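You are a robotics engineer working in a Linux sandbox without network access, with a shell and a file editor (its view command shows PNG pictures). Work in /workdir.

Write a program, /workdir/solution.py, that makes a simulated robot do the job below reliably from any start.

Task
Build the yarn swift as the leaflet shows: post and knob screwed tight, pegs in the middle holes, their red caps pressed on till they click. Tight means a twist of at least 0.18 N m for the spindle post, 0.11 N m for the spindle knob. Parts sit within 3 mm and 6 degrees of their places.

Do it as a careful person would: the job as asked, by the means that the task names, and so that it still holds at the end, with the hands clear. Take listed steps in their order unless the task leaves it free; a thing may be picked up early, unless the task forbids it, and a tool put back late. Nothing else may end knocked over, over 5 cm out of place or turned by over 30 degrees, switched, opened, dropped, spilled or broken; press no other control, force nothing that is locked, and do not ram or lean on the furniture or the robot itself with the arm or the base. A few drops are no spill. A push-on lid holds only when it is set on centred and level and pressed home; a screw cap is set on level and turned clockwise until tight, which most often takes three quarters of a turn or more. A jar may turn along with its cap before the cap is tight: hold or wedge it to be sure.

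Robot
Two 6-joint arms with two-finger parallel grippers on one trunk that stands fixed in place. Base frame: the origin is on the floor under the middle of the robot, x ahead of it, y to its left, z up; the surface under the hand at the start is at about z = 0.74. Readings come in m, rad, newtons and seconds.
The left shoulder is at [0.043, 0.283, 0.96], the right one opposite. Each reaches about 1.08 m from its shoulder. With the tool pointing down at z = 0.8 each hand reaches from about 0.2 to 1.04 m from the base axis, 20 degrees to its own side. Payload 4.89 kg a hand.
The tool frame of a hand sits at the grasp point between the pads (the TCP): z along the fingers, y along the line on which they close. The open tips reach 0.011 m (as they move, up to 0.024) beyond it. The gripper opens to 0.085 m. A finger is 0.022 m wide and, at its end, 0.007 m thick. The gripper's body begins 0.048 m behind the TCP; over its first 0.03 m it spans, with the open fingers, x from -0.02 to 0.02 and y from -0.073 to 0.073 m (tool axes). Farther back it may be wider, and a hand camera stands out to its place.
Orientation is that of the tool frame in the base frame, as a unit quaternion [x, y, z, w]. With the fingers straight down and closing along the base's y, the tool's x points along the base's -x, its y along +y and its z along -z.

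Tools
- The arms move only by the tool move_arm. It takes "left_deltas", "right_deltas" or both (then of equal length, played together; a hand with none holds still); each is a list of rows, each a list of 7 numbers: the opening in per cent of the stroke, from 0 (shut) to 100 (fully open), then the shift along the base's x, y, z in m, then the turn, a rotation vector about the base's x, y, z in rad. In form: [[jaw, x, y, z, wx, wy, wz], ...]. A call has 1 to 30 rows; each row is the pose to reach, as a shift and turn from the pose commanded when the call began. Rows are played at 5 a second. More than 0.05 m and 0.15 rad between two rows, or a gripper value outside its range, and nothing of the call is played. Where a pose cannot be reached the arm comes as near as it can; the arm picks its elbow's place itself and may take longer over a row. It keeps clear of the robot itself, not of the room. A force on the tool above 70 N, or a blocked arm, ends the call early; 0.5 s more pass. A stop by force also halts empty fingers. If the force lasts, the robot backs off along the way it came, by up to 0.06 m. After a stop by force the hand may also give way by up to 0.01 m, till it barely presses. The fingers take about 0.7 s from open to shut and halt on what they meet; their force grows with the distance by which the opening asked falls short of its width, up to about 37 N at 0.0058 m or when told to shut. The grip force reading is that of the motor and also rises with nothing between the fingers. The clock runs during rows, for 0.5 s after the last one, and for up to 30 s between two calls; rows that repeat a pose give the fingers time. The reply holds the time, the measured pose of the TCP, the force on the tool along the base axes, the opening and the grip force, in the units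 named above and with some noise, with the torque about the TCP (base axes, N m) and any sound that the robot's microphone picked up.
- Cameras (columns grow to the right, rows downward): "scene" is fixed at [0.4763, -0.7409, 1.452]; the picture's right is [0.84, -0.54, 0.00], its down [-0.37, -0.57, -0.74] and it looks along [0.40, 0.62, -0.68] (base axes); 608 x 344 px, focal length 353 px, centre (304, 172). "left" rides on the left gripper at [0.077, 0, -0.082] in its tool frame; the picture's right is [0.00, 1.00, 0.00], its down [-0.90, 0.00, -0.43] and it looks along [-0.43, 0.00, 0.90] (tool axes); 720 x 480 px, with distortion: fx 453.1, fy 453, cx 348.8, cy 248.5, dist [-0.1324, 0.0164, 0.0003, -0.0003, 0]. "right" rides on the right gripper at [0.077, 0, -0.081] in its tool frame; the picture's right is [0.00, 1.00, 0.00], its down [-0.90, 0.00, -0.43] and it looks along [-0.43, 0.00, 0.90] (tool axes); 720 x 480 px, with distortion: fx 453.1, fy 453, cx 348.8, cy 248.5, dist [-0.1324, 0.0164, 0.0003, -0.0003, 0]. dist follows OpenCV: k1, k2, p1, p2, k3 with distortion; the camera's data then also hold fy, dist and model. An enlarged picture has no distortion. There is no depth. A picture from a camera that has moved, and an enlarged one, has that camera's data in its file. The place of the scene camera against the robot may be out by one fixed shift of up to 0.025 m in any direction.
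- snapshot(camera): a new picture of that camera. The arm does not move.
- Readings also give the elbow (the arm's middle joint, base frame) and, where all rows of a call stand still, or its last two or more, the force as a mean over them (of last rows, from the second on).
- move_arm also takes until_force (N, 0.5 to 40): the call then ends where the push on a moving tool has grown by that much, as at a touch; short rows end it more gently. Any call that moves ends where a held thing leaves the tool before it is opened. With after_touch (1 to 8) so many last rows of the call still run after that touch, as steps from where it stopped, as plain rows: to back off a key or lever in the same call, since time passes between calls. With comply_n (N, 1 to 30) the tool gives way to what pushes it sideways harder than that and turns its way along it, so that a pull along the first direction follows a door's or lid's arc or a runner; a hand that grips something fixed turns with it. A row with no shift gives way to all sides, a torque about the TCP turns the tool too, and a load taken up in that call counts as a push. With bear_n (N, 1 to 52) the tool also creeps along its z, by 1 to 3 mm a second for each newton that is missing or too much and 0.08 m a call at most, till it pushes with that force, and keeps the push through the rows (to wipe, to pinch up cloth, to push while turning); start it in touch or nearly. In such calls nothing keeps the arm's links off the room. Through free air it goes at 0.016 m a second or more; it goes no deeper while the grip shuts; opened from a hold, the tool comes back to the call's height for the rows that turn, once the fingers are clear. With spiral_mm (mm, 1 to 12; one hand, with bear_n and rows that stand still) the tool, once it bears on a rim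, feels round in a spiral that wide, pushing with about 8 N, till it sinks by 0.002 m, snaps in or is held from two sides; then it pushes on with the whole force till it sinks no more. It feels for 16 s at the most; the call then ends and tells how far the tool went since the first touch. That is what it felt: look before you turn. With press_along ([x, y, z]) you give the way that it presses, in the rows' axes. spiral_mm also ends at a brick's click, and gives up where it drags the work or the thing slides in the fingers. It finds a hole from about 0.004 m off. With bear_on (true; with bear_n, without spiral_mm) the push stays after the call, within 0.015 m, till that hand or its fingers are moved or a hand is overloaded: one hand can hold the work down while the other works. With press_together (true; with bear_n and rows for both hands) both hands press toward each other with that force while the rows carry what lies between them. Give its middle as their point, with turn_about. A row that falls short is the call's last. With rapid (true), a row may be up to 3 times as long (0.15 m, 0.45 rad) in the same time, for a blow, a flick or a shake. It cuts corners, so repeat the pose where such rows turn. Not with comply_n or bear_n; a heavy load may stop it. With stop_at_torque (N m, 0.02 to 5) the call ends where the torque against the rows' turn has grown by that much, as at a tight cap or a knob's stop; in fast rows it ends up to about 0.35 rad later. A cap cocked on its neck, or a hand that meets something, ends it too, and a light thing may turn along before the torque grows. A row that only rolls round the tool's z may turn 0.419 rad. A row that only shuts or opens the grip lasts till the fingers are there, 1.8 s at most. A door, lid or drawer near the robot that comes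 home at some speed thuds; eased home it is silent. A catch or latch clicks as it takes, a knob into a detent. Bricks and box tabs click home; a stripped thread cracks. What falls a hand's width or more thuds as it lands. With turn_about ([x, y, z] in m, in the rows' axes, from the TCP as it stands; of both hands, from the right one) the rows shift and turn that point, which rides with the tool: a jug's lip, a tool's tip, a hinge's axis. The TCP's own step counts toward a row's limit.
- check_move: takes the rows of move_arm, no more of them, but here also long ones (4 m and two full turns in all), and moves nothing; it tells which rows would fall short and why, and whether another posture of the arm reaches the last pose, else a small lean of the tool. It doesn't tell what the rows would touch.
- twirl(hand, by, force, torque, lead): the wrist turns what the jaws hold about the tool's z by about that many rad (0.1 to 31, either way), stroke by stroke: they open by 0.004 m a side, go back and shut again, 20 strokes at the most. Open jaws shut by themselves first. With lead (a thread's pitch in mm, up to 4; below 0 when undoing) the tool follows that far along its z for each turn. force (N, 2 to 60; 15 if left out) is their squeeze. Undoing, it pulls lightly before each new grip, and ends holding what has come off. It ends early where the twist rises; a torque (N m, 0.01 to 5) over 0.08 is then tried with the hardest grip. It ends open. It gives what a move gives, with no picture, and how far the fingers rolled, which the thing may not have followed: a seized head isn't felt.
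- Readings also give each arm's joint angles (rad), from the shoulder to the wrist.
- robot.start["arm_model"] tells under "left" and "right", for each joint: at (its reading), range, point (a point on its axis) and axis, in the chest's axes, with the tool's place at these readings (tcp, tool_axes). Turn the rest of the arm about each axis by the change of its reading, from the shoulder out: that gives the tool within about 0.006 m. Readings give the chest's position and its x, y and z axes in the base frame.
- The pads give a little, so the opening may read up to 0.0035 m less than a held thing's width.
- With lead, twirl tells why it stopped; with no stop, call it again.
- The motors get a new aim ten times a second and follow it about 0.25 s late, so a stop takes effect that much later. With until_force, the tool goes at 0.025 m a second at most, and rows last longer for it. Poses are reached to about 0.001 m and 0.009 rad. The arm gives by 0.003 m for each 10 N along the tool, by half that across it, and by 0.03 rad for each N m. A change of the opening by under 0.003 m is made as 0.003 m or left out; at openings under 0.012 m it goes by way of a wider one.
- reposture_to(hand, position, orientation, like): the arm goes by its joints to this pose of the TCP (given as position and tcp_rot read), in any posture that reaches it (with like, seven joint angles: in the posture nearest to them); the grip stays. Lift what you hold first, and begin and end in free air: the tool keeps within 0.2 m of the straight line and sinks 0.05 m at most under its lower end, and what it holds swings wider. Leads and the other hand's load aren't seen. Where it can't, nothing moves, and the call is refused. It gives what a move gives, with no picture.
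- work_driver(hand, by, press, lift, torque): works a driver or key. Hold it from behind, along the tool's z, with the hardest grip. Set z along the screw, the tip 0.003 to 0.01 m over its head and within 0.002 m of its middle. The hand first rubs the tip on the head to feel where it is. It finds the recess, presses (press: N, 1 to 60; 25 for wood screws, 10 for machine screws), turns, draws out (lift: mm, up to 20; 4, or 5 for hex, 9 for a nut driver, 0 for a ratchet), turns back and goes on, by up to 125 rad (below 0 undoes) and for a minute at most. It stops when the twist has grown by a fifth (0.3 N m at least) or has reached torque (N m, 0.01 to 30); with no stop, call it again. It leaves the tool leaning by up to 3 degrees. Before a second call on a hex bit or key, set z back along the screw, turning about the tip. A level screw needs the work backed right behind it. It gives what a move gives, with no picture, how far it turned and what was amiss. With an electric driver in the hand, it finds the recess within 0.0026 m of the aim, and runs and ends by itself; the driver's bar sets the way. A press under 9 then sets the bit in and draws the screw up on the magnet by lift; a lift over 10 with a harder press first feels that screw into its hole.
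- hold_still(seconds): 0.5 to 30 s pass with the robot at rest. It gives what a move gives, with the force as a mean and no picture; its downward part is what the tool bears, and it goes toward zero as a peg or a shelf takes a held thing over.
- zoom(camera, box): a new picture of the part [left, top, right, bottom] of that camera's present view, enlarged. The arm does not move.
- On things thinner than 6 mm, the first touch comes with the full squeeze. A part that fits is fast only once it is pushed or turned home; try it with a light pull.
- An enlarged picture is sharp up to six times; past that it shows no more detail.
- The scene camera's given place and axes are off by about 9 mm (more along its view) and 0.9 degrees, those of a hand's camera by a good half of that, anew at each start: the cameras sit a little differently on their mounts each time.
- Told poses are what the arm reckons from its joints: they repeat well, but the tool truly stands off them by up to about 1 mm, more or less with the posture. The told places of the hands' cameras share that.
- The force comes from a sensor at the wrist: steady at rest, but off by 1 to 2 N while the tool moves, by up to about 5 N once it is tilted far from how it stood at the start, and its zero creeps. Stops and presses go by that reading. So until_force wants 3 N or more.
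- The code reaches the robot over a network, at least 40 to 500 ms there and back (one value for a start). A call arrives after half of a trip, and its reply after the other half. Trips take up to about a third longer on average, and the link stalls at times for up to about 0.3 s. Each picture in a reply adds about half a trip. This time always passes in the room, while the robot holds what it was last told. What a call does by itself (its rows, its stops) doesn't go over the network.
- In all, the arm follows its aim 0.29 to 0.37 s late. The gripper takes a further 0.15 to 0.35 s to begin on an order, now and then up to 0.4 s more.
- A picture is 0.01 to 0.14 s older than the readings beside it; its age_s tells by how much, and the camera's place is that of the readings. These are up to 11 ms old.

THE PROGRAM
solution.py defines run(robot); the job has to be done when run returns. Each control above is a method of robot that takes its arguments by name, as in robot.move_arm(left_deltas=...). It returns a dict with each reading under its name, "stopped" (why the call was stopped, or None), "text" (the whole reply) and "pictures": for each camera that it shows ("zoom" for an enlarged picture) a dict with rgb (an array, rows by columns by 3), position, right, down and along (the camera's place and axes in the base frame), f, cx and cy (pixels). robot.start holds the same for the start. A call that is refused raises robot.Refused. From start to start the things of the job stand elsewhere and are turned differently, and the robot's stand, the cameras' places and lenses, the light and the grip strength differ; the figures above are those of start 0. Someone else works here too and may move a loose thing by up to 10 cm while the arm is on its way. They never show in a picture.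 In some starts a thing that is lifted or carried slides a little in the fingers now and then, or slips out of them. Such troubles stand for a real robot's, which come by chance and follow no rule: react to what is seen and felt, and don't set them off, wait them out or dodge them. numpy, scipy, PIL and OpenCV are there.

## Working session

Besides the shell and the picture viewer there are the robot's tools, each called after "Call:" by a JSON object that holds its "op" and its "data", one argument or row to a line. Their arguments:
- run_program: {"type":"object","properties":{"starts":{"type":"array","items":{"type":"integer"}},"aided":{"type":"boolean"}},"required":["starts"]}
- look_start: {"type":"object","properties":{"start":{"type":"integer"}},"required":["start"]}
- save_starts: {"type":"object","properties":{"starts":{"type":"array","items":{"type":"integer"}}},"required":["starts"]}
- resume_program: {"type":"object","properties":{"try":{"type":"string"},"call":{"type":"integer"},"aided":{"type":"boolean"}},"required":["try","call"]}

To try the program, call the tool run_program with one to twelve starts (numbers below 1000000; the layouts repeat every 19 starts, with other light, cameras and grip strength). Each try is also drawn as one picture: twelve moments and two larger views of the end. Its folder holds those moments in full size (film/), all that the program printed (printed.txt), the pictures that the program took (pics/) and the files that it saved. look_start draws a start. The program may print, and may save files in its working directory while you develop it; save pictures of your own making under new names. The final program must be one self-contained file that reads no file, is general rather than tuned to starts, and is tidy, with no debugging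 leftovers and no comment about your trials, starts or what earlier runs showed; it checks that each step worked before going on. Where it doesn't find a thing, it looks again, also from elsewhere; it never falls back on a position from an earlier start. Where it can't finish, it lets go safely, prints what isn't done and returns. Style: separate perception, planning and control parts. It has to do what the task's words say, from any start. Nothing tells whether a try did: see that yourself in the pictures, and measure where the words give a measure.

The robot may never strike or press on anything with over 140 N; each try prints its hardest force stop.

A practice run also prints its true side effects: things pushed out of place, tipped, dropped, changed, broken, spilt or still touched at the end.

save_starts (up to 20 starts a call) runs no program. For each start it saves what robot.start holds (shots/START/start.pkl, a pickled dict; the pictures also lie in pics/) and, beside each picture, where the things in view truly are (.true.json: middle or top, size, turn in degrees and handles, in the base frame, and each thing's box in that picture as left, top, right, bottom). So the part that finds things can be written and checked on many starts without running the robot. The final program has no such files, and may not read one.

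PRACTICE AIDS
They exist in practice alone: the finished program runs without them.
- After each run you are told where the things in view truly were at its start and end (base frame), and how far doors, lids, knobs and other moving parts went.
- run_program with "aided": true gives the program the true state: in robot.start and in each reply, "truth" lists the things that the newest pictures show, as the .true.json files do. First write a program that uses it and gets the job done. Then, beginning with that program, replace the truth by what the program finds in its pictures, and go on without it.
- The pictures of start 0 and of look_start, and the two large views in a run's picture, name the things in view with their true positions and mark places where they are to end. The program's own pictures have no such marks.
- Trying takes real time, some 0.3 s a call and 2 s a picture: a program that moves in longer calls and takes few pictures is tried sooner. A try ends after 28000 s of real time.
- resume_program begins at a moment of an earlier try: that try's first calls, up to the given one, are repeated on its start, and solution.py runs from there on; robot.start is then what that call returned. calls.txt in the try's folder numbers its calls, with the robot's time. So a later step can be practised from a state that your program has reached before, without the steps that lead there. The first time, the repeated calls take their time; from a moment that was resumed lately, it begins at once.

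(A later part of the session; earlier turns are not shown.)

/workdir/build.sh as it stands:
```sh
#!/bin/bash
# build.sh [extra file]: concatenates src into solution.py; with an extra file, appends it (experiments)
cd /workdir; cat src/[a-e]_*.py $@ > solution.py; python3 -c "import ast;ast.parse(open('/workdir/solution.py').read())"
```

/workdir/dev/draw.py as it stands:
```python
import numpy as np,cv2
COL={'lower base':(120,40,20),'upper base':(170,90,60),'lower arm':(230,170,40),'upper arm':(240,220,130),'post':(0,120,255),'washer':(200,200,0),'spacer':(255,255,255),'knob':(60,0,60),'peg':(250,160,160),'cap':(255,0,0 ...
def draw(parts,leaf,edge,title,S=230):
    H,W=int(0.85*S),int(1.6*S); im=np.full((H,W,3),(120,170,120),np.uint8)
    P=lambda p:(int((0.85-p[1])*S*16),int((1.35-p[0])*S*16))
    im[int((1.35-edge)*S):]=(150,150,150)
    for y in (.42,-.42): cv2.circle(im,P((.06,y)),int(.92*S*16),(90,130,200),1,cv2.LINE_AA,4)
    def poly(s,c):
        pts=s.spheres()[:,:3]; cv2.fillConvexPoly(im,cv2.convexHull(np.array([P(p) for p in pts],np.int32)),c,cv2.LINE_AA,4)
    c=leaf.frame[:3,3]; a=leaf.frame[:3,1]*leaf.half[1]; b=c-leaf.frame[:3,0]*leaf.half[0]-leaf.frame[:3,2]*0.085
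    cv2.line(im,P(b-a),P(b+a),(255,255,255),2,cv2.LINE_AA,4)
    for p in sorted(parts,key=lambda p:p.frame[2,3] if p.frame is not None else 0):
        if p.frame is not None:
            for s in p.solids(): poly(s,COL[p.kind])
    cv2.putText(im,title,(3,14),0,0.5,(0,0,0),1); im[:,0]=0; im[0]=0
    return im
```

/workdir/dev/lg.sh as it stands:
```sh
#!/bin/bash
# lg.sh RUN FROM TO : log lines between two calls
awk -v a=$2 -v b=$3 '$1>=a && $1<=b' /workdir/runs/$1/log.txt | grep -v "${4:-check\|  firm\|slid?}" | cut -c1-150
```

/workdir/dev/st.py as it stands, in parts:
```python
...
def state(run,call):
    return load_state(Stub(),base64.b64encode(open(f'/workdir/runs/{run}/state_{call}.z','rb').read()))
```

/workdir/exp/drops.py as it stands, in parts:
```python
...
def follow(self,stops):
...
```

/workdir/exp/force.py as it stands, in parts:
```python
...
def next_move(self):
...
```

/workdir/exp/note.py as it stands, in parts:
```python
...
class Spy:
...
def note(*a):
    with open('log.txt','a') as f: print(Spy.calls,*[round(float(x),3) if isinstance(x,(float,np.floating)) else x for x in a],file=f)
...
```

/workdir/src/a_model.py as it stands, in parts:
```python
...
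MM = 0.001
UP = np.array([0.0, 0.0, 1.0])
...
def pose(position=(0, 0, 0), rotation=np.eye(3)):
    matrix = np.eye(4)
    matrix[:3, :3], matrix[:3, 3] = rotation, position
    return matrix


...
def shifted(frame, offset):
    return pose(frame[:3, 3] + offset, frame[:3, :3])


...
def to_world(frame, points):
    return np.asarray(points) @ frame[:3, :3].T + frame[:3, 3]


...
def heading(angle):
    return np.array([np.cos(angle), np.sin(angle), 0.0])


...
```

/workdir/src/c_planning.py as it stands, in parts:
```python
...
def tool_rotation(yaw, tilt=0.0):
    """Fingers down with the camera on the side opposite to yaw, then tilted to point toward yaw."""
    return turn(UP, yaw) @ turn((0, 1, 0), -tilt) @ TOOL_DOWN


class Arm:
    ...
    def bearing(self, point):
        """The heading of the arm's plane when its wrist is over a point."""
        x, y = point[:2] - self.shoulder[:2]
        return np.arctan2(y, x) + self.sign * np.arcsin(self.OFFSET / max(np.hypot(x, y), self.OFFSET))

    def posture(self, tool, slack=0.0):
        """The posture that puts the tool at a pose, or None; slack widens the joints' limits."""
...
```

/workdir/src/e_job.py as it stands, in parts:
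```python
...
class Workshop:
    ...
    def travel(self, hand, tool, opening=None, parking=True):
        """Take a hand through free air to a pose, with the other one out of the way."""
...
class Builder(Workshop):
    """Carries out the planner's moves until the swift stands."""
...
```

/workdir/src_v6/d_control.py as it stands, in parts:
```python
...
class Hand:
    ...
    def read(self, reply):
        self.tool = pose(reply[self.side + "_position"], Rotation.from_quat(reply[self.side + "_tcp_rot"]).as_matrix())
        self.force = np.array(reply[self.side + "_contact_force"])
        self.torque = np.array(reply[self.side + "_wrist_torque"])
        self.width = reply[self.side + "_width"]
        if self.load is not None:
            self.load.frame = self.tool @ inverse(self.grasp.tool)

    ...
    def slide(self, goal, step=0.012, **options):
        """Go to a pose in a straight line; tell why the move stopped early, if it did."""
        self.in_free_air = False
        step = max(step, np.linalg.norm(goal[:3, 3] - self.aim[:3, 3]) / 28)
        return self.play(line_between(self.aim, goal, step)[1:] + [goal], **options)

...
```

```bash
cd /workdir; cat exp/p49.py; cat exp/drops.py; cat exp/force.py; cat dev/sv.py dev/st.py dev/sim.py dev/at.py; dev/lg.sh 049_start0 80 200 'check|found|small|other pose' | cut -c1-200 | head -60
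```

```text
PLAN={0:[('cap',2,(.06,0,.87))],1:[('lower base',1,'lean')],2:[('peg',3,.5)],3:[('upper arm',1,'lean')],4:[('knob',1,(.06,0,.86))],6:[('cap',1,'lean'),('knob',1,'lean')],
 7:[('peg',2,(-.035,0.0,.80))],8:[('washer',2,(.05,0,.86))],15:[('lower arm',1,.4)],16:[('upper base',2,.4)],9:[('spacer',1,(.05,0,.84))]}
FORCE={0:[('nudge','lower base',1,'post')],5:[('nudge','lower base',1,'knob'),('tow','spacer',1,''),('shove','peg',3,'')],7:[('nudge','peg',4,'peg')],
 8:[('tow','cap',4,''),('home','cap',2,'')],9:[('shove','post',1,''),('nudge','knob',1,'cap')],3:[('tow','knob',1,'')]}
IDS={(0.4992, 0.2551, 1.0432): 3, (0.6921, 0.3006, 1.0252): 8, (0.5437, 0.2438, 1.0471): 5, (0.5903, 0.2462, 1.0219): 17, (0.5943, 0.2752, 0.9908): 9, (0.5412, 0.1468, 0.9932): 2, (0.5416, 0.2444, 1.0048): 11, (0.5859, 0.2091, 1.0055): 13, (0.5386, 0.1538, 1.0029): 6, (0.5295, 0.1835, 0.9833): 14, (0.6062, 0.3241, 1.0221): 7, (0.5489, 0.2252, 0.9833): 0, (0.7186, 0.2938, 0.984): 10, (0.5495, 0.3877, 1.0318): 18, (0.578, 0.1692, 1.0576): 15, (0.5934, 0.2955, 1.0583): 12, (0.5848, 0.3085, 0.9825): 16, (0.59, 0.262, 1.0895): 4, (0.5793, 0.2382, 1.0303): 1}
# practice only: open the fingers during a carry.  PLAN[start] = [(kind, n-th carry, share of the way or 'lean')]
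_follow=Hand.follow; _count={}
def follow(self,stops):
    if self.load is not None:
        k=self.load.kind; _count[k]=_count.get(k,0)+1
        for kind,n,how in PLAN.get(IDS.get(tuple(self.link.robot.start['left_position'])),[]):
            if kind==k and n==_count[k]:
                note('INJECT',kind,how); keep=self.opening
                if how=='lean':
                    p=self.pads; a=self.load.frame[:3,0]
                    for s in (1,-1):
                        t=pose(p+UP*.02,turn(a,s*1.1))@shifted(self.aim,-p)
                        if self.arm.posture(t,.1) is not None: break
                    self.slide(t); self.opening=.085; self.play([self.aim]*4); self.opening=keep
                    self.slide(shifted(self.aim,UP*.05))
                elif isinstance(how,tuple):
                    W=Hand.shop; c=W.scene; r,a,z=how; d=heading(yaw_of(c.base)+a) if r>0 else 0
                    spots=[c.base[:3,3]+r*heading(yaw_of(c.base)+np.pi/4+i*np.pi/2+a) for i in range(4)] if r>0 else [c.one('rack').frame[:3,3]+(a,-r,0)]
                    p=min(spots,key=lambda p:np.linalg.norm(p-self.load.frame[:3,3])); p[2]=z
                    _count[k]+=100; W.travel(self,shifted(self.aim,p-self.load.frame[:3,3])); _count[k]-=100
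                    self.opening=keep+.018; self.play([self.aim]*4); self.set_jaws(keep)
                else:
                    way=stops[:1]+[q for a,b in zip(stops,stops[1:]) for q in self.arm.sweep(a,b,.02,.08)]; i=int(len(way)*how)
                    if i>18: self.play([self.arm.tool(q) for q in way[:i-18]])
                    tools=[self.arm.tool(q) for q in way[max(i-18,0):i+6]]; rows=self.rows(tools)
                    for r in rows[self.side+'_deltas'][-6:]: r[0]=min(100,r[0]+20)
                    self.arrive(self.link.call('move_arm',**rows),tools)
                    self.set_jaws(keep)
                self.play([self.aim]*4)
    return _follow(self,stops)
Hand.follow=follow
# practice only: forced tows, shoves and nudges.  FORCE[start] = [(action, kind of the open seat, seats of that kind still open, part kind)]
_init=Workshop.__init__
def init(self,robot): _init(self,robot); Hand.shop=self
Workshop.__init__=init
_next=Planner.next_move; _done=set(); _shove=[]
def next_move(self):
    c=self.scene; seats=[s for s in c.open_seats() if s.part is None]
    for job in FORCE.get(IDS.get(tuple(Hand.shop.link.robot.start['left_position'])),[]):
        act,kind,n,what=job
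        if job in _done or not seats or seats[0].kind!=kind or len(seats)>n: continue
        if act=='nudge':
            ps=[p for p in c.all_of(what) if p.state=='loose' and (what!='peg' or not stands(p))]
            if not ps: continue
            _done.add(job); m=self.nudge(ps[0])
        elif act=='home': _done.add(job); m=self.way_home()
        else:
            _done.add(job); m=next((self.tow(o) for o in self.offsets_aside((.06,)) if not self.in_the_way(o) and self.tow(o)),None)
            if m and act=='shove': _shove.append(1)
        note('FORCE',job,m is not None and (m.goal-m.part.frame)[:2,3])
        if m: return m
    return _next(self)
Planner.next_move=next_move
_drag=Builder.drag
def drag(self,hand,move):
    if not _shove: return _drag(self,hand,move)
    _shove.clear(); c=self.scene; keep=c.base,c.rotor; self.survey=lambda:None
    _drag(self,hand,move); del self.survey; self.park(hand); note('SHOVED to',c.base[:2,3]*1000); c.move_swift(*keep)
Builder.drag=drag
# offline survey views
exec(open('/workdir/dev/st.py').read())
from at import pics
_st=pickle.load(open('/workdir/shots/0/start.pkl','rb'))
def _cam(side):
    v=View(_st['pictures'][side]); t=pose(_st[side+'_position'],Rotation.from_quat(_st[side+'_tcp_rot']).as_matrix()); return inverse(t)@v.told
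def states(run): return sorted(int(f.split('_')[-1][:-2]) for f in glob.glob(f'/workdir/runs/{run}/state_*.z'))
def zoom_side(run,c):
    l=[x for x in open(f'/workdir/runs/{run}/log.txt') if ' PICK ' in x and int(x.split()[0])<=c]
    return 'left' if l and ' left ' in l[-1] else 'right'
def views(run,a,b,w=None,width=.085):
    w=w or state(run,states(run)[0]); out=[]
    calls={int(l.split()[0]):l for l in open(f'/workdir/runs/{run}/calls.txt') if l[0].isdigit()}
    for c,f in pics(run,a,b):
        name=f.split('/')[-1]; side='left' if 'left' in name else 'right' if 'right' in name else zoom_side(run,c)
        p=load_pic(f); v=View(p,w.hands[side].mount); 
        if p.get('dist') is not None:
            tool=v.told@inverse(_cam(side)); v.fingers=[s.placed(tool) for s in finger_solids(width)]
        v.call=c; out.append(v)
    return out
PAL=np.array([[0,0,0],[40,110,60],[255,0,0],[255,220,0],[120,60,20],[240,190,110],[255,255,255],[130,130,150],[255,0,255]])
def topimg(top,path='/tmp/a.png',k=2):
    im=(top.shares@PAL).astype(np.uint8)[::-1,::-1]; cv2.imwrite(path,cv2.resize(im[...,::-1],None,fx=k,fy=k,interpolation=cv2.INTER_NEAREST))
# offline: load a saved state with a stub robot
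exec(open('/workdir/dev/dbg.py').read())
exec(open('/workdir/exp/note.py').read())
def note(*a): print(*a)
class Stub:
    Refused=Exception
    def __init__(s):
        s.start=pickle.load(open('/workdir/shots/0/start.pkl','rb'))
def state(run,call):
    return load_state(Stub(),base64.b64encode(open(f'/workdir/runs/{run}/state_{call}.z','rb').read()))
# planning-only continuation from a saved state: sim.py RUN:CALL ...
exec(open('/workdir/dev/sv.py').read())
from draw import draw
def play(P,limit=30,until=None):
    s=P.scene; out=[]
    for _ in range(limit):
        t=time.time()
        try: m=P.next_move()
        except Trouble as e: out.append('!!'+str(e)); return False,out
        if m is None: return True,out
        built=m.part.state=='built'; tl=lambda fr,g:round(float(np.arccos(np.clip(-(fr@g.tool)[2,2],-1,1))),1); dt=time.time()-t; dt=f' {dt:.0f}s' if dt>8 else ''
        if m.drag and built and m.seat.turns: s.move_swift(s.base,m.goal@inverse(m.seat.place)); out.append('spin'+dt)
        elif m.drag and built: o=(m.goal-m.part.frame)[:3,3]; s.shift_swift(o); out.append(f'TOW({m.part.kind} {o[:2].round(2)}){dt}')
        elif built:
            m.seat.fast=True
            if m.partner: m.partner.seat.fast=True
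            elif m.part.kind=='cap': out.append('SINGLE')
        elif m.seat:
            s.fill(m.seat,m.part); m.seat.fast=m.part.kind!='cap'
            if m.part is until: out.append('seat'+dt); return True,out
            if m.cost>3: out.append(f'({m.part.kind} {m.cost:.1f})')
        else:
            out.append(f'{m.part.kind} {("drag" if m.grasp.width else "NUDGE"+str((m.goal-m.part.frame)[:2,3].round(2))) if m.drag else "hand" if m.partner else "by"} {tl(m.part.frame,m.grasp)}>{tl(m.goal,m.grasp)}{dt}')
            m.part.frame=(m.partner or m).goal
    return False,out+['!!LOOP']
def job(spec):
    run,c=spec.split(':'); w=state(run,int(c)); t=time.time(); ok,out=play(w.planner)
    print(spec,ok,f'{time.time()-t:.0f}s',' | '.join(out),flush=True)
if __name__=='__main__' and 'sim.py' in sys.argv[0]:
    from multiprocessing import Pool
    with Pool(2) as Q: Q.map(job,sys.argv[1:],1)
# at.py RUN FROM TO [scale]: pictures taken between two calls -> /tmp/a.png
import sys,glob; sys.path[:0]=['/workdir']
from tools import *
def pics(run,a,b):
    calls=[l.split() for l in open(f'/workdir/runs/{run}/calls.txt') if l[0].isdigit()]
    shots=[int(c[0]) for c in calls if c[3] in('zoom','snapshot')]
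    f=[x for x in sorted(glob.glob(f'/workdir/runs/{run}/pics/*.png'),key=lambda x:int(x.split('/')[-1].split('_')[0])) if not x.split('/')[-1].startswith('000')]
    shots=shots[len(shots)-len(f):]
    return [(c,x) for c,x in zip(shots,f) if a<=c<=b]
if __name__=='__main__':
    out=[]
    for spec in sys.argv[1].split(','):
        run,a,b=spec.split(':'); out+=pics(run,int(a),int(b))
    print([c for c,x in out]); sc=float(sys.argv[2]) if len(sys.argv)>2 else .5
    montage([x for c,x in out],min(len(out),int(2/sc)),'/tmp/a.png',sc)
82 inspect upper base [-0.59  0.99  0.  ] 0.734 192
82   or [0. 0. 1.] 0.74 192
84  down None [ 0.25 -0.3   0.04]
85  closed 40.0 [-1.3 -0.1  0.6]
88 in hand upper base [ 0.29 -0.3   0.    0.    1.27  3.21] 0.94 116
91 in hand upper base [ 0.54 -0.06 -0.    0.    2.47  0.48] 0.957 116
93  lowered [ 0.11  0.3  26.19] [-0.9  0.  -1. ] [ 0.   -0.14  0.02]
93 TROUBLE something is in the way of the upper base
93 STATE 217
97  lowered [ 0.19 -0.46 -0.  ] [-1.   0.   0.8] [ 0.1  -0.18  0.  ]
119   check lower base [-0.15  0.08  0.  ] 0.823 796
119   check upper base [ 0.36 -0.15  0.  ] 0.767 528
119   check post [ 0.2  -0.45  0.  ] 0.651 152
119   check washer [ 0.22 -0.23  0.  ] 0.83 247
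119   check spacer [-0.16 -0.08  0.  ] 0.905 283
119   check lower arm [ 0.34 -0.04  0.  ] 0.765 807
119   check upper arm [-0.04  0.1   0.  ] 0.899 956
119   check washer [ 0.29 -0.23  0.  ] 0.772 290
119   check knob [ 0.   -0.01  0.  ] 0.787 272
119   check peg [-0.18  0.15  0.  ] 0.847 379
119   check peg [-0.05  0.31  0.  ] 0.802 373
119   check peg [0.07 0.14 0.  ] 0.868 266
119   check peg [-0.33  0.12  0.  ] 0.846 273
119   check cap [-0.02  0.25  0.  ] 0.836 165
119   check cap [-0.05  0.18  0.  ] 0.853 170
119   check cap [0.01 0.11 0.  ] 0.871 178
119   check cap [-0.02 -0.05  0.  ] 0.862 94
119 survey lost []
119 STATE 271
119 PICK upper base by left 0.0 0.896 [0.73 0.01 0.74] [-0.39  0.93  1.2   0.    0.    1.44]
124 inspect upper base [-0.48 -0.35  0.  ] 0.917 192
126  down None [0.75 0.11 0.34]
127  closed 40.0 [ 0.3 -0.3  0. ]
130 in hand upper base [ 0.32 -0.39  0.    0.   -1.42 -5.59] 0.964 112
133 in hand upper base [-0.26 -0.11 -0.   -0.    3.24  0.17] 0.947 113
135  lowered [ 0.33  0.21 26.8 ] [ 0.3  0.2 -1.6] [-0.05  0.03 -0.01]
135 TROUBLE something is in the way of the upper base
135 STATE 305
139  lowered [ 0.3  -0.23  0.1 ] [-0.4 -0.8  0.1] [0.09 0.03 0.02]
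160   check lower base [0.1  0.08 0.  ] 0.809 794
160   check upper base [1.62 0.08 0.  ] 0.748 531
160   check post [-0.1  -0.35  0.  ] 0.62 150
160   check washer [ 0.3  -0.27  0.  ] 0.783 249
160   check spacer [-0.01  0.1   0.  ] 0.901 283
160   check lower arm [ 0.39 -0.18  0.  ] 0.747 811
160   check upper arm [0.2  0.15 0.  ] 0.882 956
160   check washer [ 0.37 -0.32  0.  ] 0.766 290
160   check knob [0.18 0.12 0.  ] 0.789 265
160   check peg [0.06 0.31 0.  ] 0.858 379
160   check peg [0.13 0.44 0.  ] 0.769 373
160   check peg [0.27 0.32 0.  ] 0.827 277
160   check peg [-0.03  0.25  0.  ] 0.864 286
160   check cap [0.09 0.07 0.  ] 0.842 158
160   check cap [0.14 0.19 0.  ] 0.814 172
160   check cap [0.18 0.16 0.  ] 0.844 179
160   check cap [ 0.15 -0.02  0.  ] 0.819 94
160 survey lost []
160 STATE 358
160 PICK upper base by left 0.456 1.338 [0.72 0.01 0.74] [-0.43  0.95  1.15  0.    0.    1.4 ]
165 inspect upper base [0.47 0.22 0.  ] 0.856 188
```

```bash
cd /workdir; grep -E '^(93|135|92|91) ' runs/049_start0/calls.txt | cut -c1-400; python3 dev/at.py 049_start0:90:91,049_start0:132:133 0.7
```

```text
91 212.9 s snapshot
92 214.4 s move_arm
93 216.7 s move_arm
135 305.1 s move_arm
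[90, 91, 132, 133]
```

View /tmp/a.png

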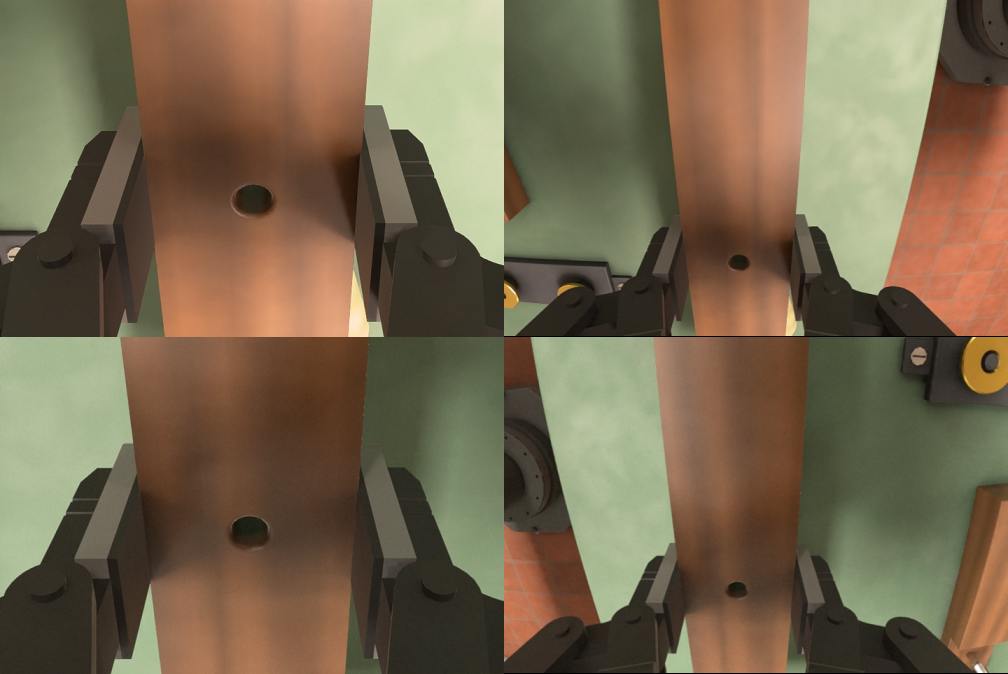

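```bash
cd /workdir; dev/lg.sh 049_start0 30 82 'check|found|small|other pose' | cut -c1-200 | head -40; cat > /tmp/t.py <<'E'
exec(open('/workdir/dev/sv.py').read())
from draw import draw
w=state('049_start0',119); c=w.scene
for p in c.parts: print(p.kind,p.state,p.frame[:3,3].round(3),p.frame[:3,0].round(2),p.frame[:3,2].round(2))
m=w.planner.next_move(); print(m.part.kind,m.goal.round(3),m.arm.side); print(c.base, c.table_edge)
E
python3 /tmp/t.py; python3 dev/at.py 049_start0:98:119 0.5
```

```text
34 right [ 4.27  0.24 -8.4   3.19 -2.62  4.97] [array([860.77, 259.29, 754.94]), array([800.55, 259.37, 754.87])] 0.856
52 left [ 3.36  4.19 -2.56  0.17  4.38  0.97] [array([860.56, 258.56, 755.36]), array([800.36, 258.64, 755.49])] 0.801
52  found? lower base [0.86 0.07 0.74] [0. 0. 1.] 0.81 805
52  found? upper base [0.73 0.01 0.74] [0. 0. 1.] 0.768 530
52   other pose lower arm 0.74 935 0.671 897 [0.82 0.45 0.76] [ 0.  0. -1.]
52  found? lower arm [0.82 0.45 0.74] [0. 0. 1.] 0.74 935
52  found? upper arm [ 0.92 -0.45  0.74] [0. 0. 1.] 0.815 958
52  small cap 0.81
52  found? cap [ 0.95 -0.14  0.74] [0. 0. 1.] 0.857 161
52  small cap 0.752
52  found? cap [ 0.79 -0.26  0.74] [0. 0. 1.] 0.825 171
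52  small cap 0.713
52  found? cap [ 0.72 -0.23  0.74] [0. 0. 1.] 0.838 179
52  small cap 0.691
52  found? cap [ 0.67 -0.19  0.74] [0. 0. 1.] 0.862 94
52  small knob 0.887
52  found? knob [0.99 0.03 0.74] [0. 0. 1.] 0.86 279
52  small spacer 0.86
52  found? spacer [0.95 0.25 0.74] [0. 0. 1.] 0.901 282
52  small post 0.717
52   other pose post 0.279 262 0.743 311 [0.66 0.33 0.75] [-1.  0.  0.]
52  found? post [0.66 0.33 0.75] [-1.  0.  0.] 0.743 311
52 site [ 0.73 -0.08] 1.047
52 STATE 107
52 FORCE ('nudge', 'lower base', 1, 'post') [ 0.01 -0.05]
52 PICK post by left 0.0 0.261 [0.66 0.33 0.75] [ 0.1   0.59  1.88  0.   -0.   -1.74]
55 inspect post [0.67 0.08 0.  ] 0.932 280
57  down None [ 0.35  0.02 -0.3 ]
58  dragged None [-0.5  0.3 -0.1]
79   check lower base [-0.06  0.27  0.  ] 0.799 809
79   check upper base [0.06 0.12 0.  ] 0.753 535
79   check washer [0.17 0.   0.  ] 0.835 248
79   check spacer [-0.07  0.17  0.  ] 0.83 282
79   check lower arm [-0.09 -0.2   0.  ] 0.709 935
79   check upper arm [-0.01  0.25  0.  ] 0.873 957
79   check washer [ 0.31 -0.09  0.  ] 0.779 290
79   check knob [0.1 0.2 0. ] 0.803 269
79   check peg [0.12 0.37 0.  ] 0.837 381
79   check peg [0.28 0.39 0.  ] 0.775 373
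79   check peg [0.35 0.2  0.  ] 0.859 277
lower base loose [0.86 0.07 0.74] [-0.1   0.99  0.  ] [0. 0. 1.]
upper base loose [0.72 0.01 0.74] [0.26 0.97 0.  ] [0. 0. 1.]
post loose [0.8  0.44 0.75] [ 0.  0. -1.] [0.99 0.16 0.  ]
washer loose [0.86 0.26 0.76] [1. 0. 0.] [0. 0. 1.]
spacer loose [0.95 0.25 0.74] [1. 0. 0.] [0. 0. 1.]
lower arm loose [0.82 0.45 0.74] [0.99 0.15 0.  ] [0. 0. 1.]
upper arm loose [ 0.92 -0.45  0.74] [-0.98  0.22  0.  ] [0. 0. 1.]
washer loose [0.8  0.26 0.76] [1. 0. 0.] [0. 0. 1.]
knob loose [0.99 0.03 0.74] [1. 0. 0.] [0. 0. 1.]
peg loose [ 0.76 -0.34  0.76] [ 1. -0.  0.] [0. 0. 1.]
peg loose [ 0.81 -0.34  0.76] [ 1. -0.  0.] [0. 0. 1.]
peg loose [ 0.85 -0.34  0.76] [ 1. -0.  0.] [0. 0. 1.]
peg loose [ 0.91 -0.34  0.76] [ 1. -0.  0.] [0. 0. 1.]
cap loose [ 0.95 -0.14  0.74] [1. 0. 0.] [0. 0. 1.]
cap loose [ 0.79 -0.26  0.74] [1. 0. 0.] [0. 0. 1.]
cap loose [ 0.72 -0.23  0.74] [1. 0. 0.] [0. 0. 1.]
cap loose [ 0.67 -0.19  0.74] [1. 0. 0.] [0. 0. 1.]
rack fixed [ 0.83 -0.34  0.74] [ 1. -0.  0.] [0. 0. 1.]
holder fixed [0.83 0.26 0.74] [1. 0. 0.] [0. 0. 1.]
upper base [[ 0.   -1.    0.    0.69]
 [ 1.    0.    0.    0.18]
 [ 0.    0.    1.    0.74]
 [ 0.    0.    0.    1.  ]] right
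[[ 0.5  -0.87  0.    0.73]
 [ 0.87  0.5   0.   -0.08]
 [ 0.    0.    1.    0.74]
 [ 0.    0.    0.    1.  ]] 0.5900000000000001
[103, 105, 107, 109, 113, 115, 117, 119]
```

View /tmp/a.png

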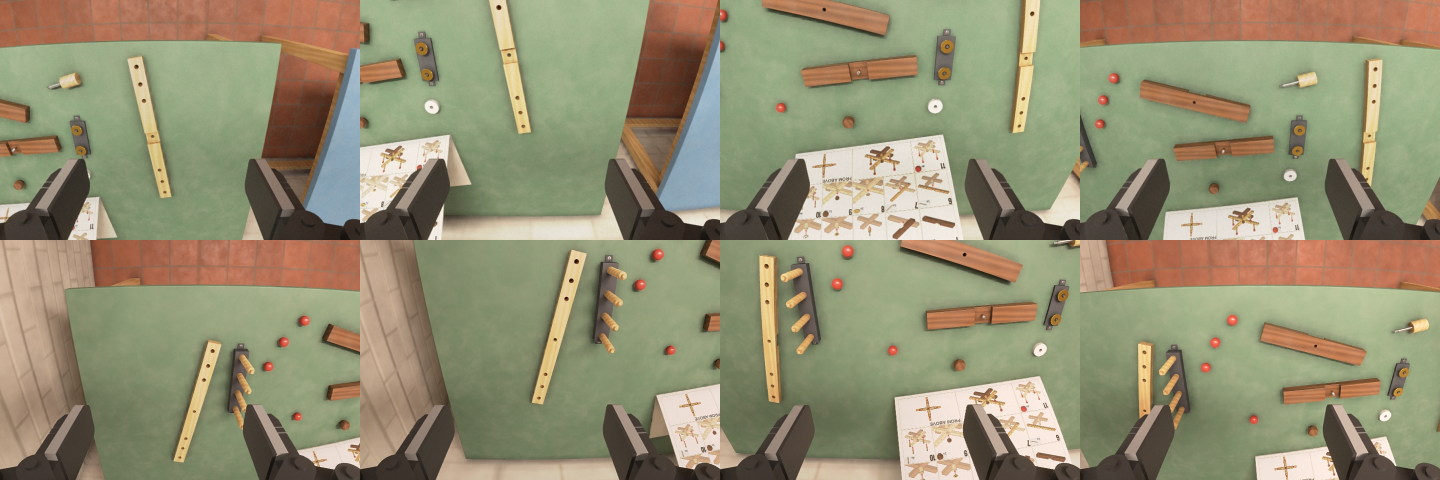

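```bash
cd /workdir; python3 - <<'E'
import glob,re
for run in sorted(glob.glob('runs/0[345]*_start*')):
    try: L=open(run+'/log.txt').read().split('\n')
    except: continue
    for i,l in enumerate(L):
        if 'TROUBLE' in l and ('left the' in l or 'sit right' in l):
            j=max(k for k in range(i) if 'PICK' in L[k]) if any('PICK' in x for x in L[:i]) else 0
            blk=L[j:i]
            if any('INJECT' in x for x in blk): continue
            found=[x for x in L[i:i+80] if 'found?' in x or 'survey lost' in x][:3]
            print(run[5:],l,'| last:',[x.split()[1]+' '+x.split()[2] for x in blk[1:] if len(x.split())>2][-4:],'|',re.findall(r'\[.*?\]',L[j])[0],'->',[re.sub(r' +',' ',x)[4:70] for x in found])
E
ls runs | awk -F_ '{print $1}' | uniq -c | tail -22 | tr '\n' ' '
```

```text
037_start2 259 TROUBLE the lower arm does not sit right between the fingers | last: ['closed 32.0', 'in hand', 'in hand', 'slid? ['] | [0.94 0.44 0.74] -> ['survey lost []']
047_start14 664 TROUBLE the cap left the right hand | last: ['closed 22.7', 'in hand', 'slid? [-0.48', 'STOPPED stopped'] | [ 1.04 -0.22  0.74] -> ['survey lost []', 'survey lost []', 'survey lost []']
047_start14 956 TROUBLE the cap does not sit right between the fingers | last: ['closed 25.2', 'in hand', 'in hand', 'slid? [-0.49'] | [ 0.68 -0.48  0.74] -> []
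047_start18 336 TROUBLE the washer left the left hand | last: ['inspect washer', 'down None', 'closed 28.1', 'STOPPED stopped'] | [0.86 0.31 0.76] -> ['survey lost []', 'survey lost []', 'survey lost []']
047_start7 97 TROUBLE the lower base left the left hand | last: ['closed 40.0', 'in hand', 'slid? [-0.71', 'STOPPED stopped'] | [0.84 0.04 0.74] -> ['survey lost []', 'survey lost []', 'survey lost []']
048_start14 115 TROUBLE the lower base left the right hand | last: ['inspect lower', 'down None', 'closed 40.0', 'STOPPED stopped'] | [ 0.94 -0.11  0.74] -> ['survey lost []']
048_start2 82 TROUBLE the lower base left the right hand | last: ['closed 40.2', 'in hand', 'slid? [-0.13', 'STOPPED stopped'] | [ 0.84 -0.03  0.74] -> ['found? lower base [ 0.8 -0.04 0.74] [0. 0. 1.] 0.779 792', 'survey lost []']
048_start7 117 TROUBLE the upper base left the right hand | last: ['closed 40.0', 'in hand', 'HEARD move_arm', 'STOPPED stopped'] | [ 0.81 -0.45  0.74] -> ['found? upper base [ 0.81 -0.46 0.74] [0. 0. 1.] 0.929 465', 'survey lost []', 'found? post [0.93 0.25 0.75] [-1. 0. 0.] 0.178 383']
048_start7 185 TROUBLE the post left the left hand | last: ['inspect post', 'down None', 'closed 27.3', 'STOPPED stopped'] | [0.69 0.3  0.74] -> ['found? post [0.93 0.25 0.75] [-1. 0. 0.] 0.178 383', 'found? post [0.69 0.31 0.74] [0. 0. 1.] 0.747 273', 'survey lost []']
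049_start1 270 TROUBLE the spacer left the left hand | last: ['inspect spacer', 'down None', 'closed 35.6', 'STOPPED stopped'] | [0.92 0.02 0.74] -> ['found? spacer [0.92 0.02 0.74] [0. 0. 1.] 0.671 337', 'survey lost []']
049_start2 701 TROUBLE the cap does not sit right between the fingers | last: ['closed 23.0', 'in hand', 'in hand', 'slid? ['] | [ 0.91 -0.27  0.74] -> ['survey lost []']
050_start15 155 TROUBLE the post left the left hand | last: ['down None', 'closed 28.1', 'in hand', 'STOPPED stopped'] | [0.69 0.21 0.74] -> ['found? post [0.9 0.43 0.74] [0. 0. 1.] 0.145 304', 'found? post [0.73 0.13 0.75] [-1. 0. 0.] 0.619 527', 'survey lost []']
050_start15 182 TROUBLE the post left the left hand | last: ['inspect post', 'down None', 'closed 28.1', 'STOPPED stopped'] | [0.73 0.13 0.75] -> ['found? post [0.9 0.43 0.74] [0. 0. 1.] 0.134 307', 'found? post [0.78 0.13 0.75] [-1. 0. 0.] 0.567 559', 'survey lost []']
050_start7 269 TROUBLE the lower arm left the left hand | last: ['closed 31.9', 'in hand', 'HEARD move_arm', 'STOPPED stopped'] | [0.94 0.49 0.74] -> ['found? lower arm [0.93 0.49 0.74] [0. 0. 1.] 0.719 972', 'survey lost []']
      2 029       4 030       1 031       1 032       1 033       1 034       1 035       1 036       4 037       1 038       1 039       1 040       1 041       1 042       1 043       1 044       1 045       1 046      12 047      12 048      12 049      12 050 
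```

```bash
cd /workdir; for r in 049_start7 049_start8 049_start16; do echo == $r; grep -nE 'INJECT|FORCE|TROUBLE|GAVE|survey lost|found\?|other pose' runs/$r/log.txt | awk -F: '$1>25' | cut -d: -f2- | cut -c1-150 | head -24; done
```

```text
== 049_start7
445 INJECT peg (-0.035, 0.0, 0.8)
448 TROUBLE the peg left the right hand
468   other pose peg 0.419 210 0.42 193 [ 0.71 -0.18  0.75] [-1.  0.  0.]
468   other pose peg 0.419 210 0.41 295 [ 0.72 -0.18  0.78] [-0.92  0.01 -0.4 ]
468  found? peg [ 0.71 -0.19  0.75] [-1.  0.  0.] 0.419 210
468   other pose peg 0.408 76 0.446 92 [0.79 0.01 0.75] [-1.  0.  0.]
468   other pose peg 0.446 92 0.5 84 [ 0.78 -0.06  0.75] [-0.98 -0.    0.22]
468  found? peg [0.79 0.01 0.75] [-1.  0.  0.] 0.446 92
468   other pose peg 0.342 363 0.364 321 [ 0.9  -0.28  0.75] [-1.  0.  0.]
468   other pose peg 0.342 363 0.375 397 [ 0.9  -0.27  0.76] [-0.99 -0.   -0.14]
468  found? peg [ 0.91 -0.27  0.75] [-1.  0.  0.] 0.342 363
468 survey lost ['peg']
490   other pose peg 0.414 210 0.41 195 [ 0.71 -0.18  0.75] [-1.  0.  0.]
490   other pose peg 0.414 210 0.402 296 [ 0.72 -0.18  0.78] [-0.92  0.01 -0.4 ]
490  found? peg [ 0.71 -0.19  0.75] [-1.  0.  0.] 0.414 210
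490   other pose peg 0.402 97 0.402 117 [0.79 0.01 0.75] [-1.  0.  0.]
490   other pose peg 0.402 97 0.419 148 [0.79 0.01 0.75] [-1.    0.    0.01]
490  found? peg [ 0.78 -0.06  0.75] [-1.  0.  0.] 0.402 97
490   other pose peg 0.319 630 0.331 543 [ 0.9  -0.28  0.75] [-1.  0.  0.]
490   other pose peg 0.319 630 0.351 676 [ 0.9  -0.27  0.76] [-0.99 -0.   -0.14]
490  found? peg [ 0.9  -0.27  0.75] [-1.  0.  0.] 0.319 630
490 survey lost ['peg']
564   other pose peg 0.407 118 0.631 65 [0.77 0.08 0.75] [-1.  0.  0.]
564  found? peg [0.77 0.08 0.75] [-1.  0.  0.] 0.631 65
== 049_start8
52  found? post [0.72 0.26 0.75] [-1.  0.  0.] 0.705 518
305 INJECT washer (0.05, 0, 0.86)
309 TROUBLE the washer left the left hand
329 survey lost ['washer']
351 survey lost ['washer']
379 survey lost ['washer']
401 survey lost ['washer']
401 TROUBLE a washer is missing
419 survey lost ['washer']
441 survey lost ['washer']
441 TROUBLE a washer is missing
459 survey lost ['washer']
481 survey lost ['washer']
481 TROUBLE a washer is missing
499 survey lost ['washer']
521 survey lost ['washer']
521 TROUBLE a washer is missing
539 survey lost ['washer']
561 survey lost ['washer']
561 TROUBLE a washer is missing
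579 survey lost ['washer']
601 survey lost ['washer']
601 TROUBLE a washer is missing
601 GAVE UP the job does not get on
== 049_start16
101 INJECT upper base 0.4
103 TROUBLE the upper base left the right hand
124   other pose upper base 0.352 471 0.372 419 [ 0.84 -0.39  0.76] [ 0.  0. -1.]
124   other pose upper base 0.352 471 0.832 481 [ 0.84 -0.39  0.78] [ 0. -1. -0.]
124  found? upper base [ 0.84 -0.39  0.78] [ 0. -1. -0.] 0.832 481
124   other pose upper arm 0.713 897 0.622 960 [ 0.88 -0.51  0.76] [ 0.  0. -1.]
124  found? upper arm [ 0.88 -0.51  0.74] [0. 0. 1.] 0.713 897
124 survey lost ['cap']
146  found? cap [ 0.94 -0.31  0.74] [0. 0. 1.] 0.782 142
146 survey lost []
219 TROUBLE there is no way to take the upper base
239 survey lost []
239 TROUBLE there is no way to take the upper base
257 survey lost []
257 TROUBLE there is no way to take the upper base
275 survey lost []
275 TROUBLE there is no way to take the upper base
293 survey lost []
293 TROUBLE there is no way to take the upper base
311 survey lost []
311 TROUBLE there is no way to take the upper base
311 GAVE UP the job does not get on
```

```bash
cd /workdir; python3 dev/at.py 049_start16:225:239,049_start7:460:468,049_start8:315:321 0.5
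```

```text
[225, 227, 229, 233, 235, 237, 239, 462, 464, 466, 468, 315, 317, 319]
```

View /tmp/a.png

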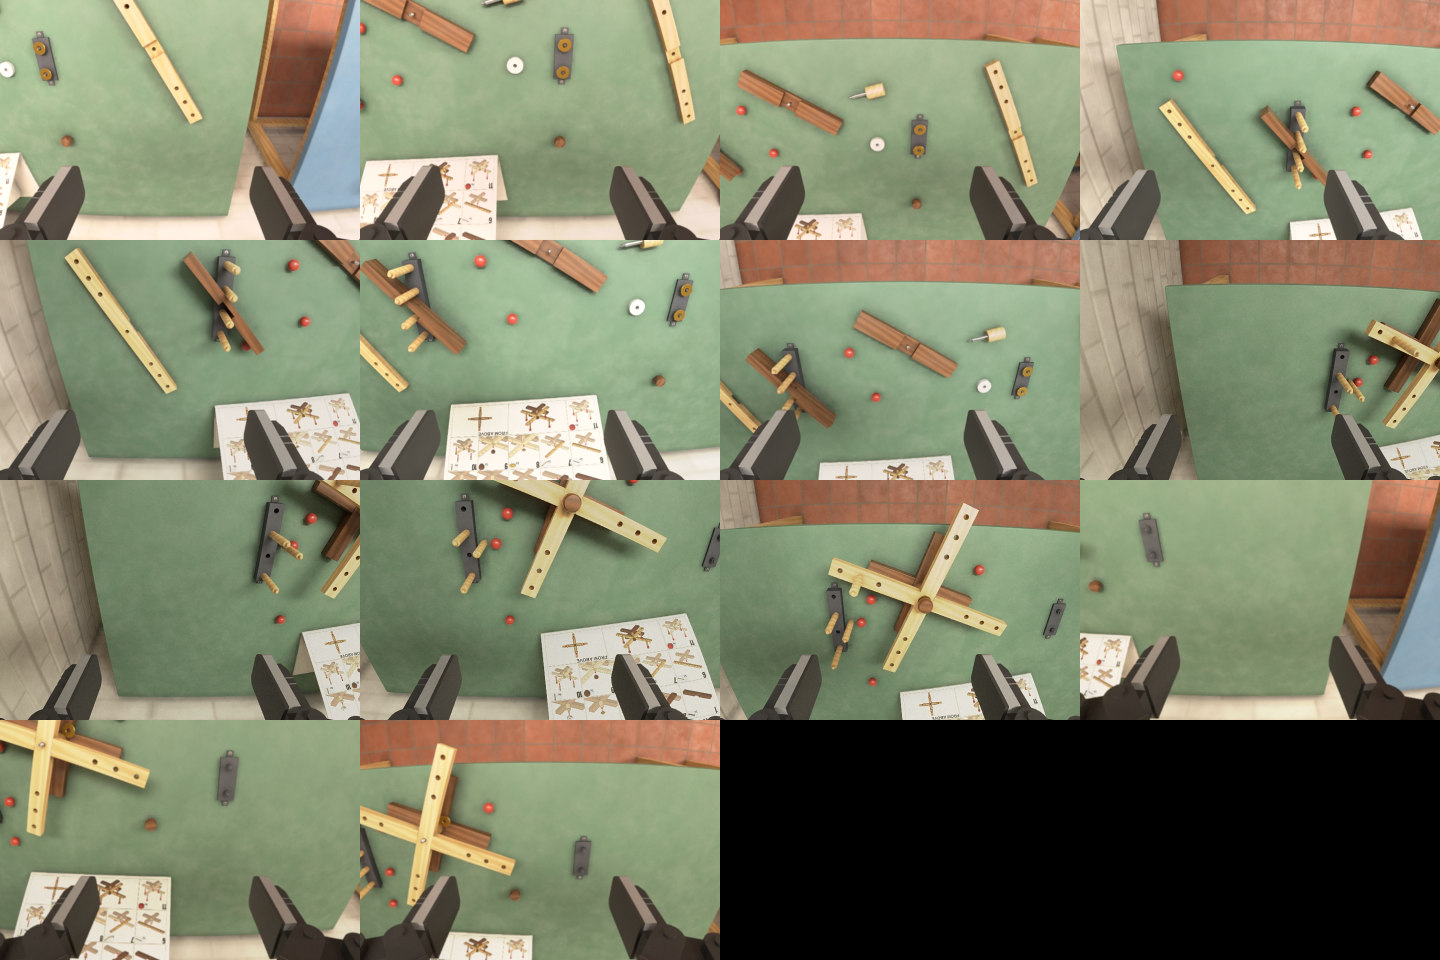

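```bash
cd /workdir
cp -r src src_v7
cat > exp/x51.py <<'E'
# experiment: sideways corrections during a descent in free air
def run(robot):
    w=Builder(Spy(robot)); h=w.hands['right']; rnd=np.random.default_rng(int(robot.start['left_position'][0]*1e4))
    for trial in range(14):
        p=np.array([rnd.uniform(.65,.85),rnd.uniform(-.25,.05),1.0]); b=h.arm.bearing(p)
        g=pose(p,tool_rotation(b+rnd.uniform(-1.5,1.5))); ax=np.array([heading(b),heading(b+np.pi/2),UP])
        h.follow([h.posture,h.arm.posture(shifted(g,UP*.036+g[:3,0]*-.03))]); h.slide(shifted(g,UP*.036))
        dev=lambda z:ax@(to_world(h.tool,(0,0,.07))-to_world(g,(0,0,.07))-UP*z)*1000
        out=[dev(.036)]; cmd=[np.zeros(3)]; c=np.zeros(3)
        for i,z in enumerate(np.arange(33,0,-3)*MM):
            if trial%2: c=c-(out[-1]*(1,1,0))*(0 if i==0 else .8 if i==1 else .5)
            else: c=np.array([1,1,0])*[0,0,0,.3,.3,.6,.6,.3,.3,0,0][i]*(1 if trial%4 else -1)
            h.slide(shifted(g,UP*z+c@ax*MM),2*MM); out.append(dev(z)); cmd.append(c)
        out,cmd=np.array(out),np.array(cmd)
        note('loop' if trial%2 else 'step'); note(' cr',cmd[:,0]); note('  r',out[:,0]); note(' ct',cmd[:,1]); note('  t',out[:,1]); note('  z',out[:,2])
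E
./build.sh exp/note.py exp/x51.py
```

```text
(no output)
```

Call:
{"op": "run_program", "data": {
  "starts": [1,2,3],
  "aided": true
}}

```text
start 1: the program crashed; ended at 20 s after 13 calls; force stops 0; side effects: none; picture: runs/051_start1/film.png
truly, at the start (base frame, m): 
truly, at the end (base frame, m): 
Traceback (most recent call last):
  File "solution.py", line 2802, in run
    h.follow([h.posture,h.arm.posture(shifted(g,UP*.036+g[:3,0]*-.03))]); h.slide(shifted(g,UP*.036))
    ~~~~~~~~^^^^^^^^^^^^^^^^^^^^^^^^^^^^^^^^^^^^^^^^^^^^^^^^^^^^^^^^^^^^
  File "solution.py", line 2178, in follow
    way = stops[:1] + [posture for a, b in zip(stops, stops[1:]) for posture in self.arm.sweep(a, b, step, angle)]
                                                                                ~~~~~~~~~~~~~~^^^^^^^^^^^^^^^^^^^
  File "solution.py", line 1173, in sweep
    a, middle, b = (self.tool(p) for p in (start, (start + end) / 2, end))
                                                   ~~~~~~^~~~~
TypeError: unsupported operand type(s) for +: 'float' and 'NoneType'

start 2: the program crashed; ended at 41 s after 26 calls; force stops 0; side effects: none; picture: runs/051_start2/film.png
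truly, at the start (base frame, m): 
truly, at the end (base frame, m): 
Traceback (most recent call last):
  File "solution.py", line 2802, in run
    h.follow([h.posture,h.arm.posture(shifted(g,UP*.036+g[:3,0]*-.03))]); h.slide(shifted(g,UP*.036))
    ~~~~~~~~^^^^^^^^^^^^^^^^^^^^^^^^^^^^^^^^^^^^^^^^^^^^^^^^^^^^^^^^^^^^
  File "solution.py", line 2178, in follow
    way = stops[:1] + [posture for a, b in zip(stops, stops[1:]) for posture in self.arm.sweep(a, b, step, angle)]
                                                                                ~~~~~~~~~~~~~~^^^^^^^^^^^^^^^^^^^
  File "solution.py", line 1173, in sweep
    a, middle, b = (self.tool(p) for p in (start, (start + end) / 2, end))
                                                   ~~~~~~^~~~~
TypeError: unsupported operand type(s) for +: 'float' and 'NoneType'

start 3: the program crashed; ended at 20 s after 13 calls; force stops 0; side effects: none; picture: runs/051_start3/film.png
truly, at the start (base frame, m): 
truly, at the end (base frame, m): 
Traceback (most recent call last):
  File "solution.py", line 2802, in run
    h.follow([h.posture,h.arm.posture(shifted(g,UP*.036+g[:3,0]*-.03))]); h.slide(shifted(g,UP*.036))
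    ~~~~~~~~^^^^^^^^^^^^^^^^^^^^^^^^^^^^^^^^^^^^^^^^^^^^^^^^^^^^^^^^^^^^
  File "solution.py", line 2178, in follow
    way = stops[:1] + [posture for a, b in zip(stops, stops[1:]) for posture in self.arm.sweep(a, b, step, angle)]
                                                                                ~~~~~~~~~~~~~~^^^^^^^^^^^^^^^^^^^
  File "solution.py", line 1173, in sweep
    a, middle, b = (self.tool(p) for p in (start, (start + end) / 2, end))
                                                   ~~~~~~^~~~~
TypeError: unsupported operand type(s) for +: 'float' and 'NoneType'
```

```bash
cd /workdir; sed -i 's/rnd.uniform(.65,.85),rnd.uniform(-.25,.05),1.0/rnd.uniform(.62,.80),rnd.uniform(-.25,0.0),.92/' exp/x51.py; python3 - <<'E'
s=open('/workdir/exp/x51.py').read()
s=s.replace("        h.follow(","        if h.arm.posture(shifted(g,UP*.036+g[:3,0]*-.03)) is None: continue\n        h.follow(")
open('/workdir/exp/x51.py','w').write(s)
E
./build.sh exp/note.py exp/x51.py
```

```text
(no output)
```

Call:
{"op": "run_program", "data": {
  "starts": [1,2,3],
  "aided": true
}}

```text
start 1: the program ran to its end; ended at 286 s after 183 calls; force stops 0; side effects: none; picture: runs/052_start1/film.png
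truly, at the start (base frame, m): 
truly, at the end (base frame, m):

start 2: the program ran to its end; ended at 294 s after 183 calls; force stops 0; side effects: none; picture: runs/052_start2/film.png
truly, at the start (base frame, m): 
truly, at the end (base frame, m):

start 3: the program ran to its end; ended at 273 s after 184 calls; force stops 0; side effects: none; picture: runs/052_start3/film.png
truly, at the start (base frame, m): 
truly, at the end (base frame, m):
```

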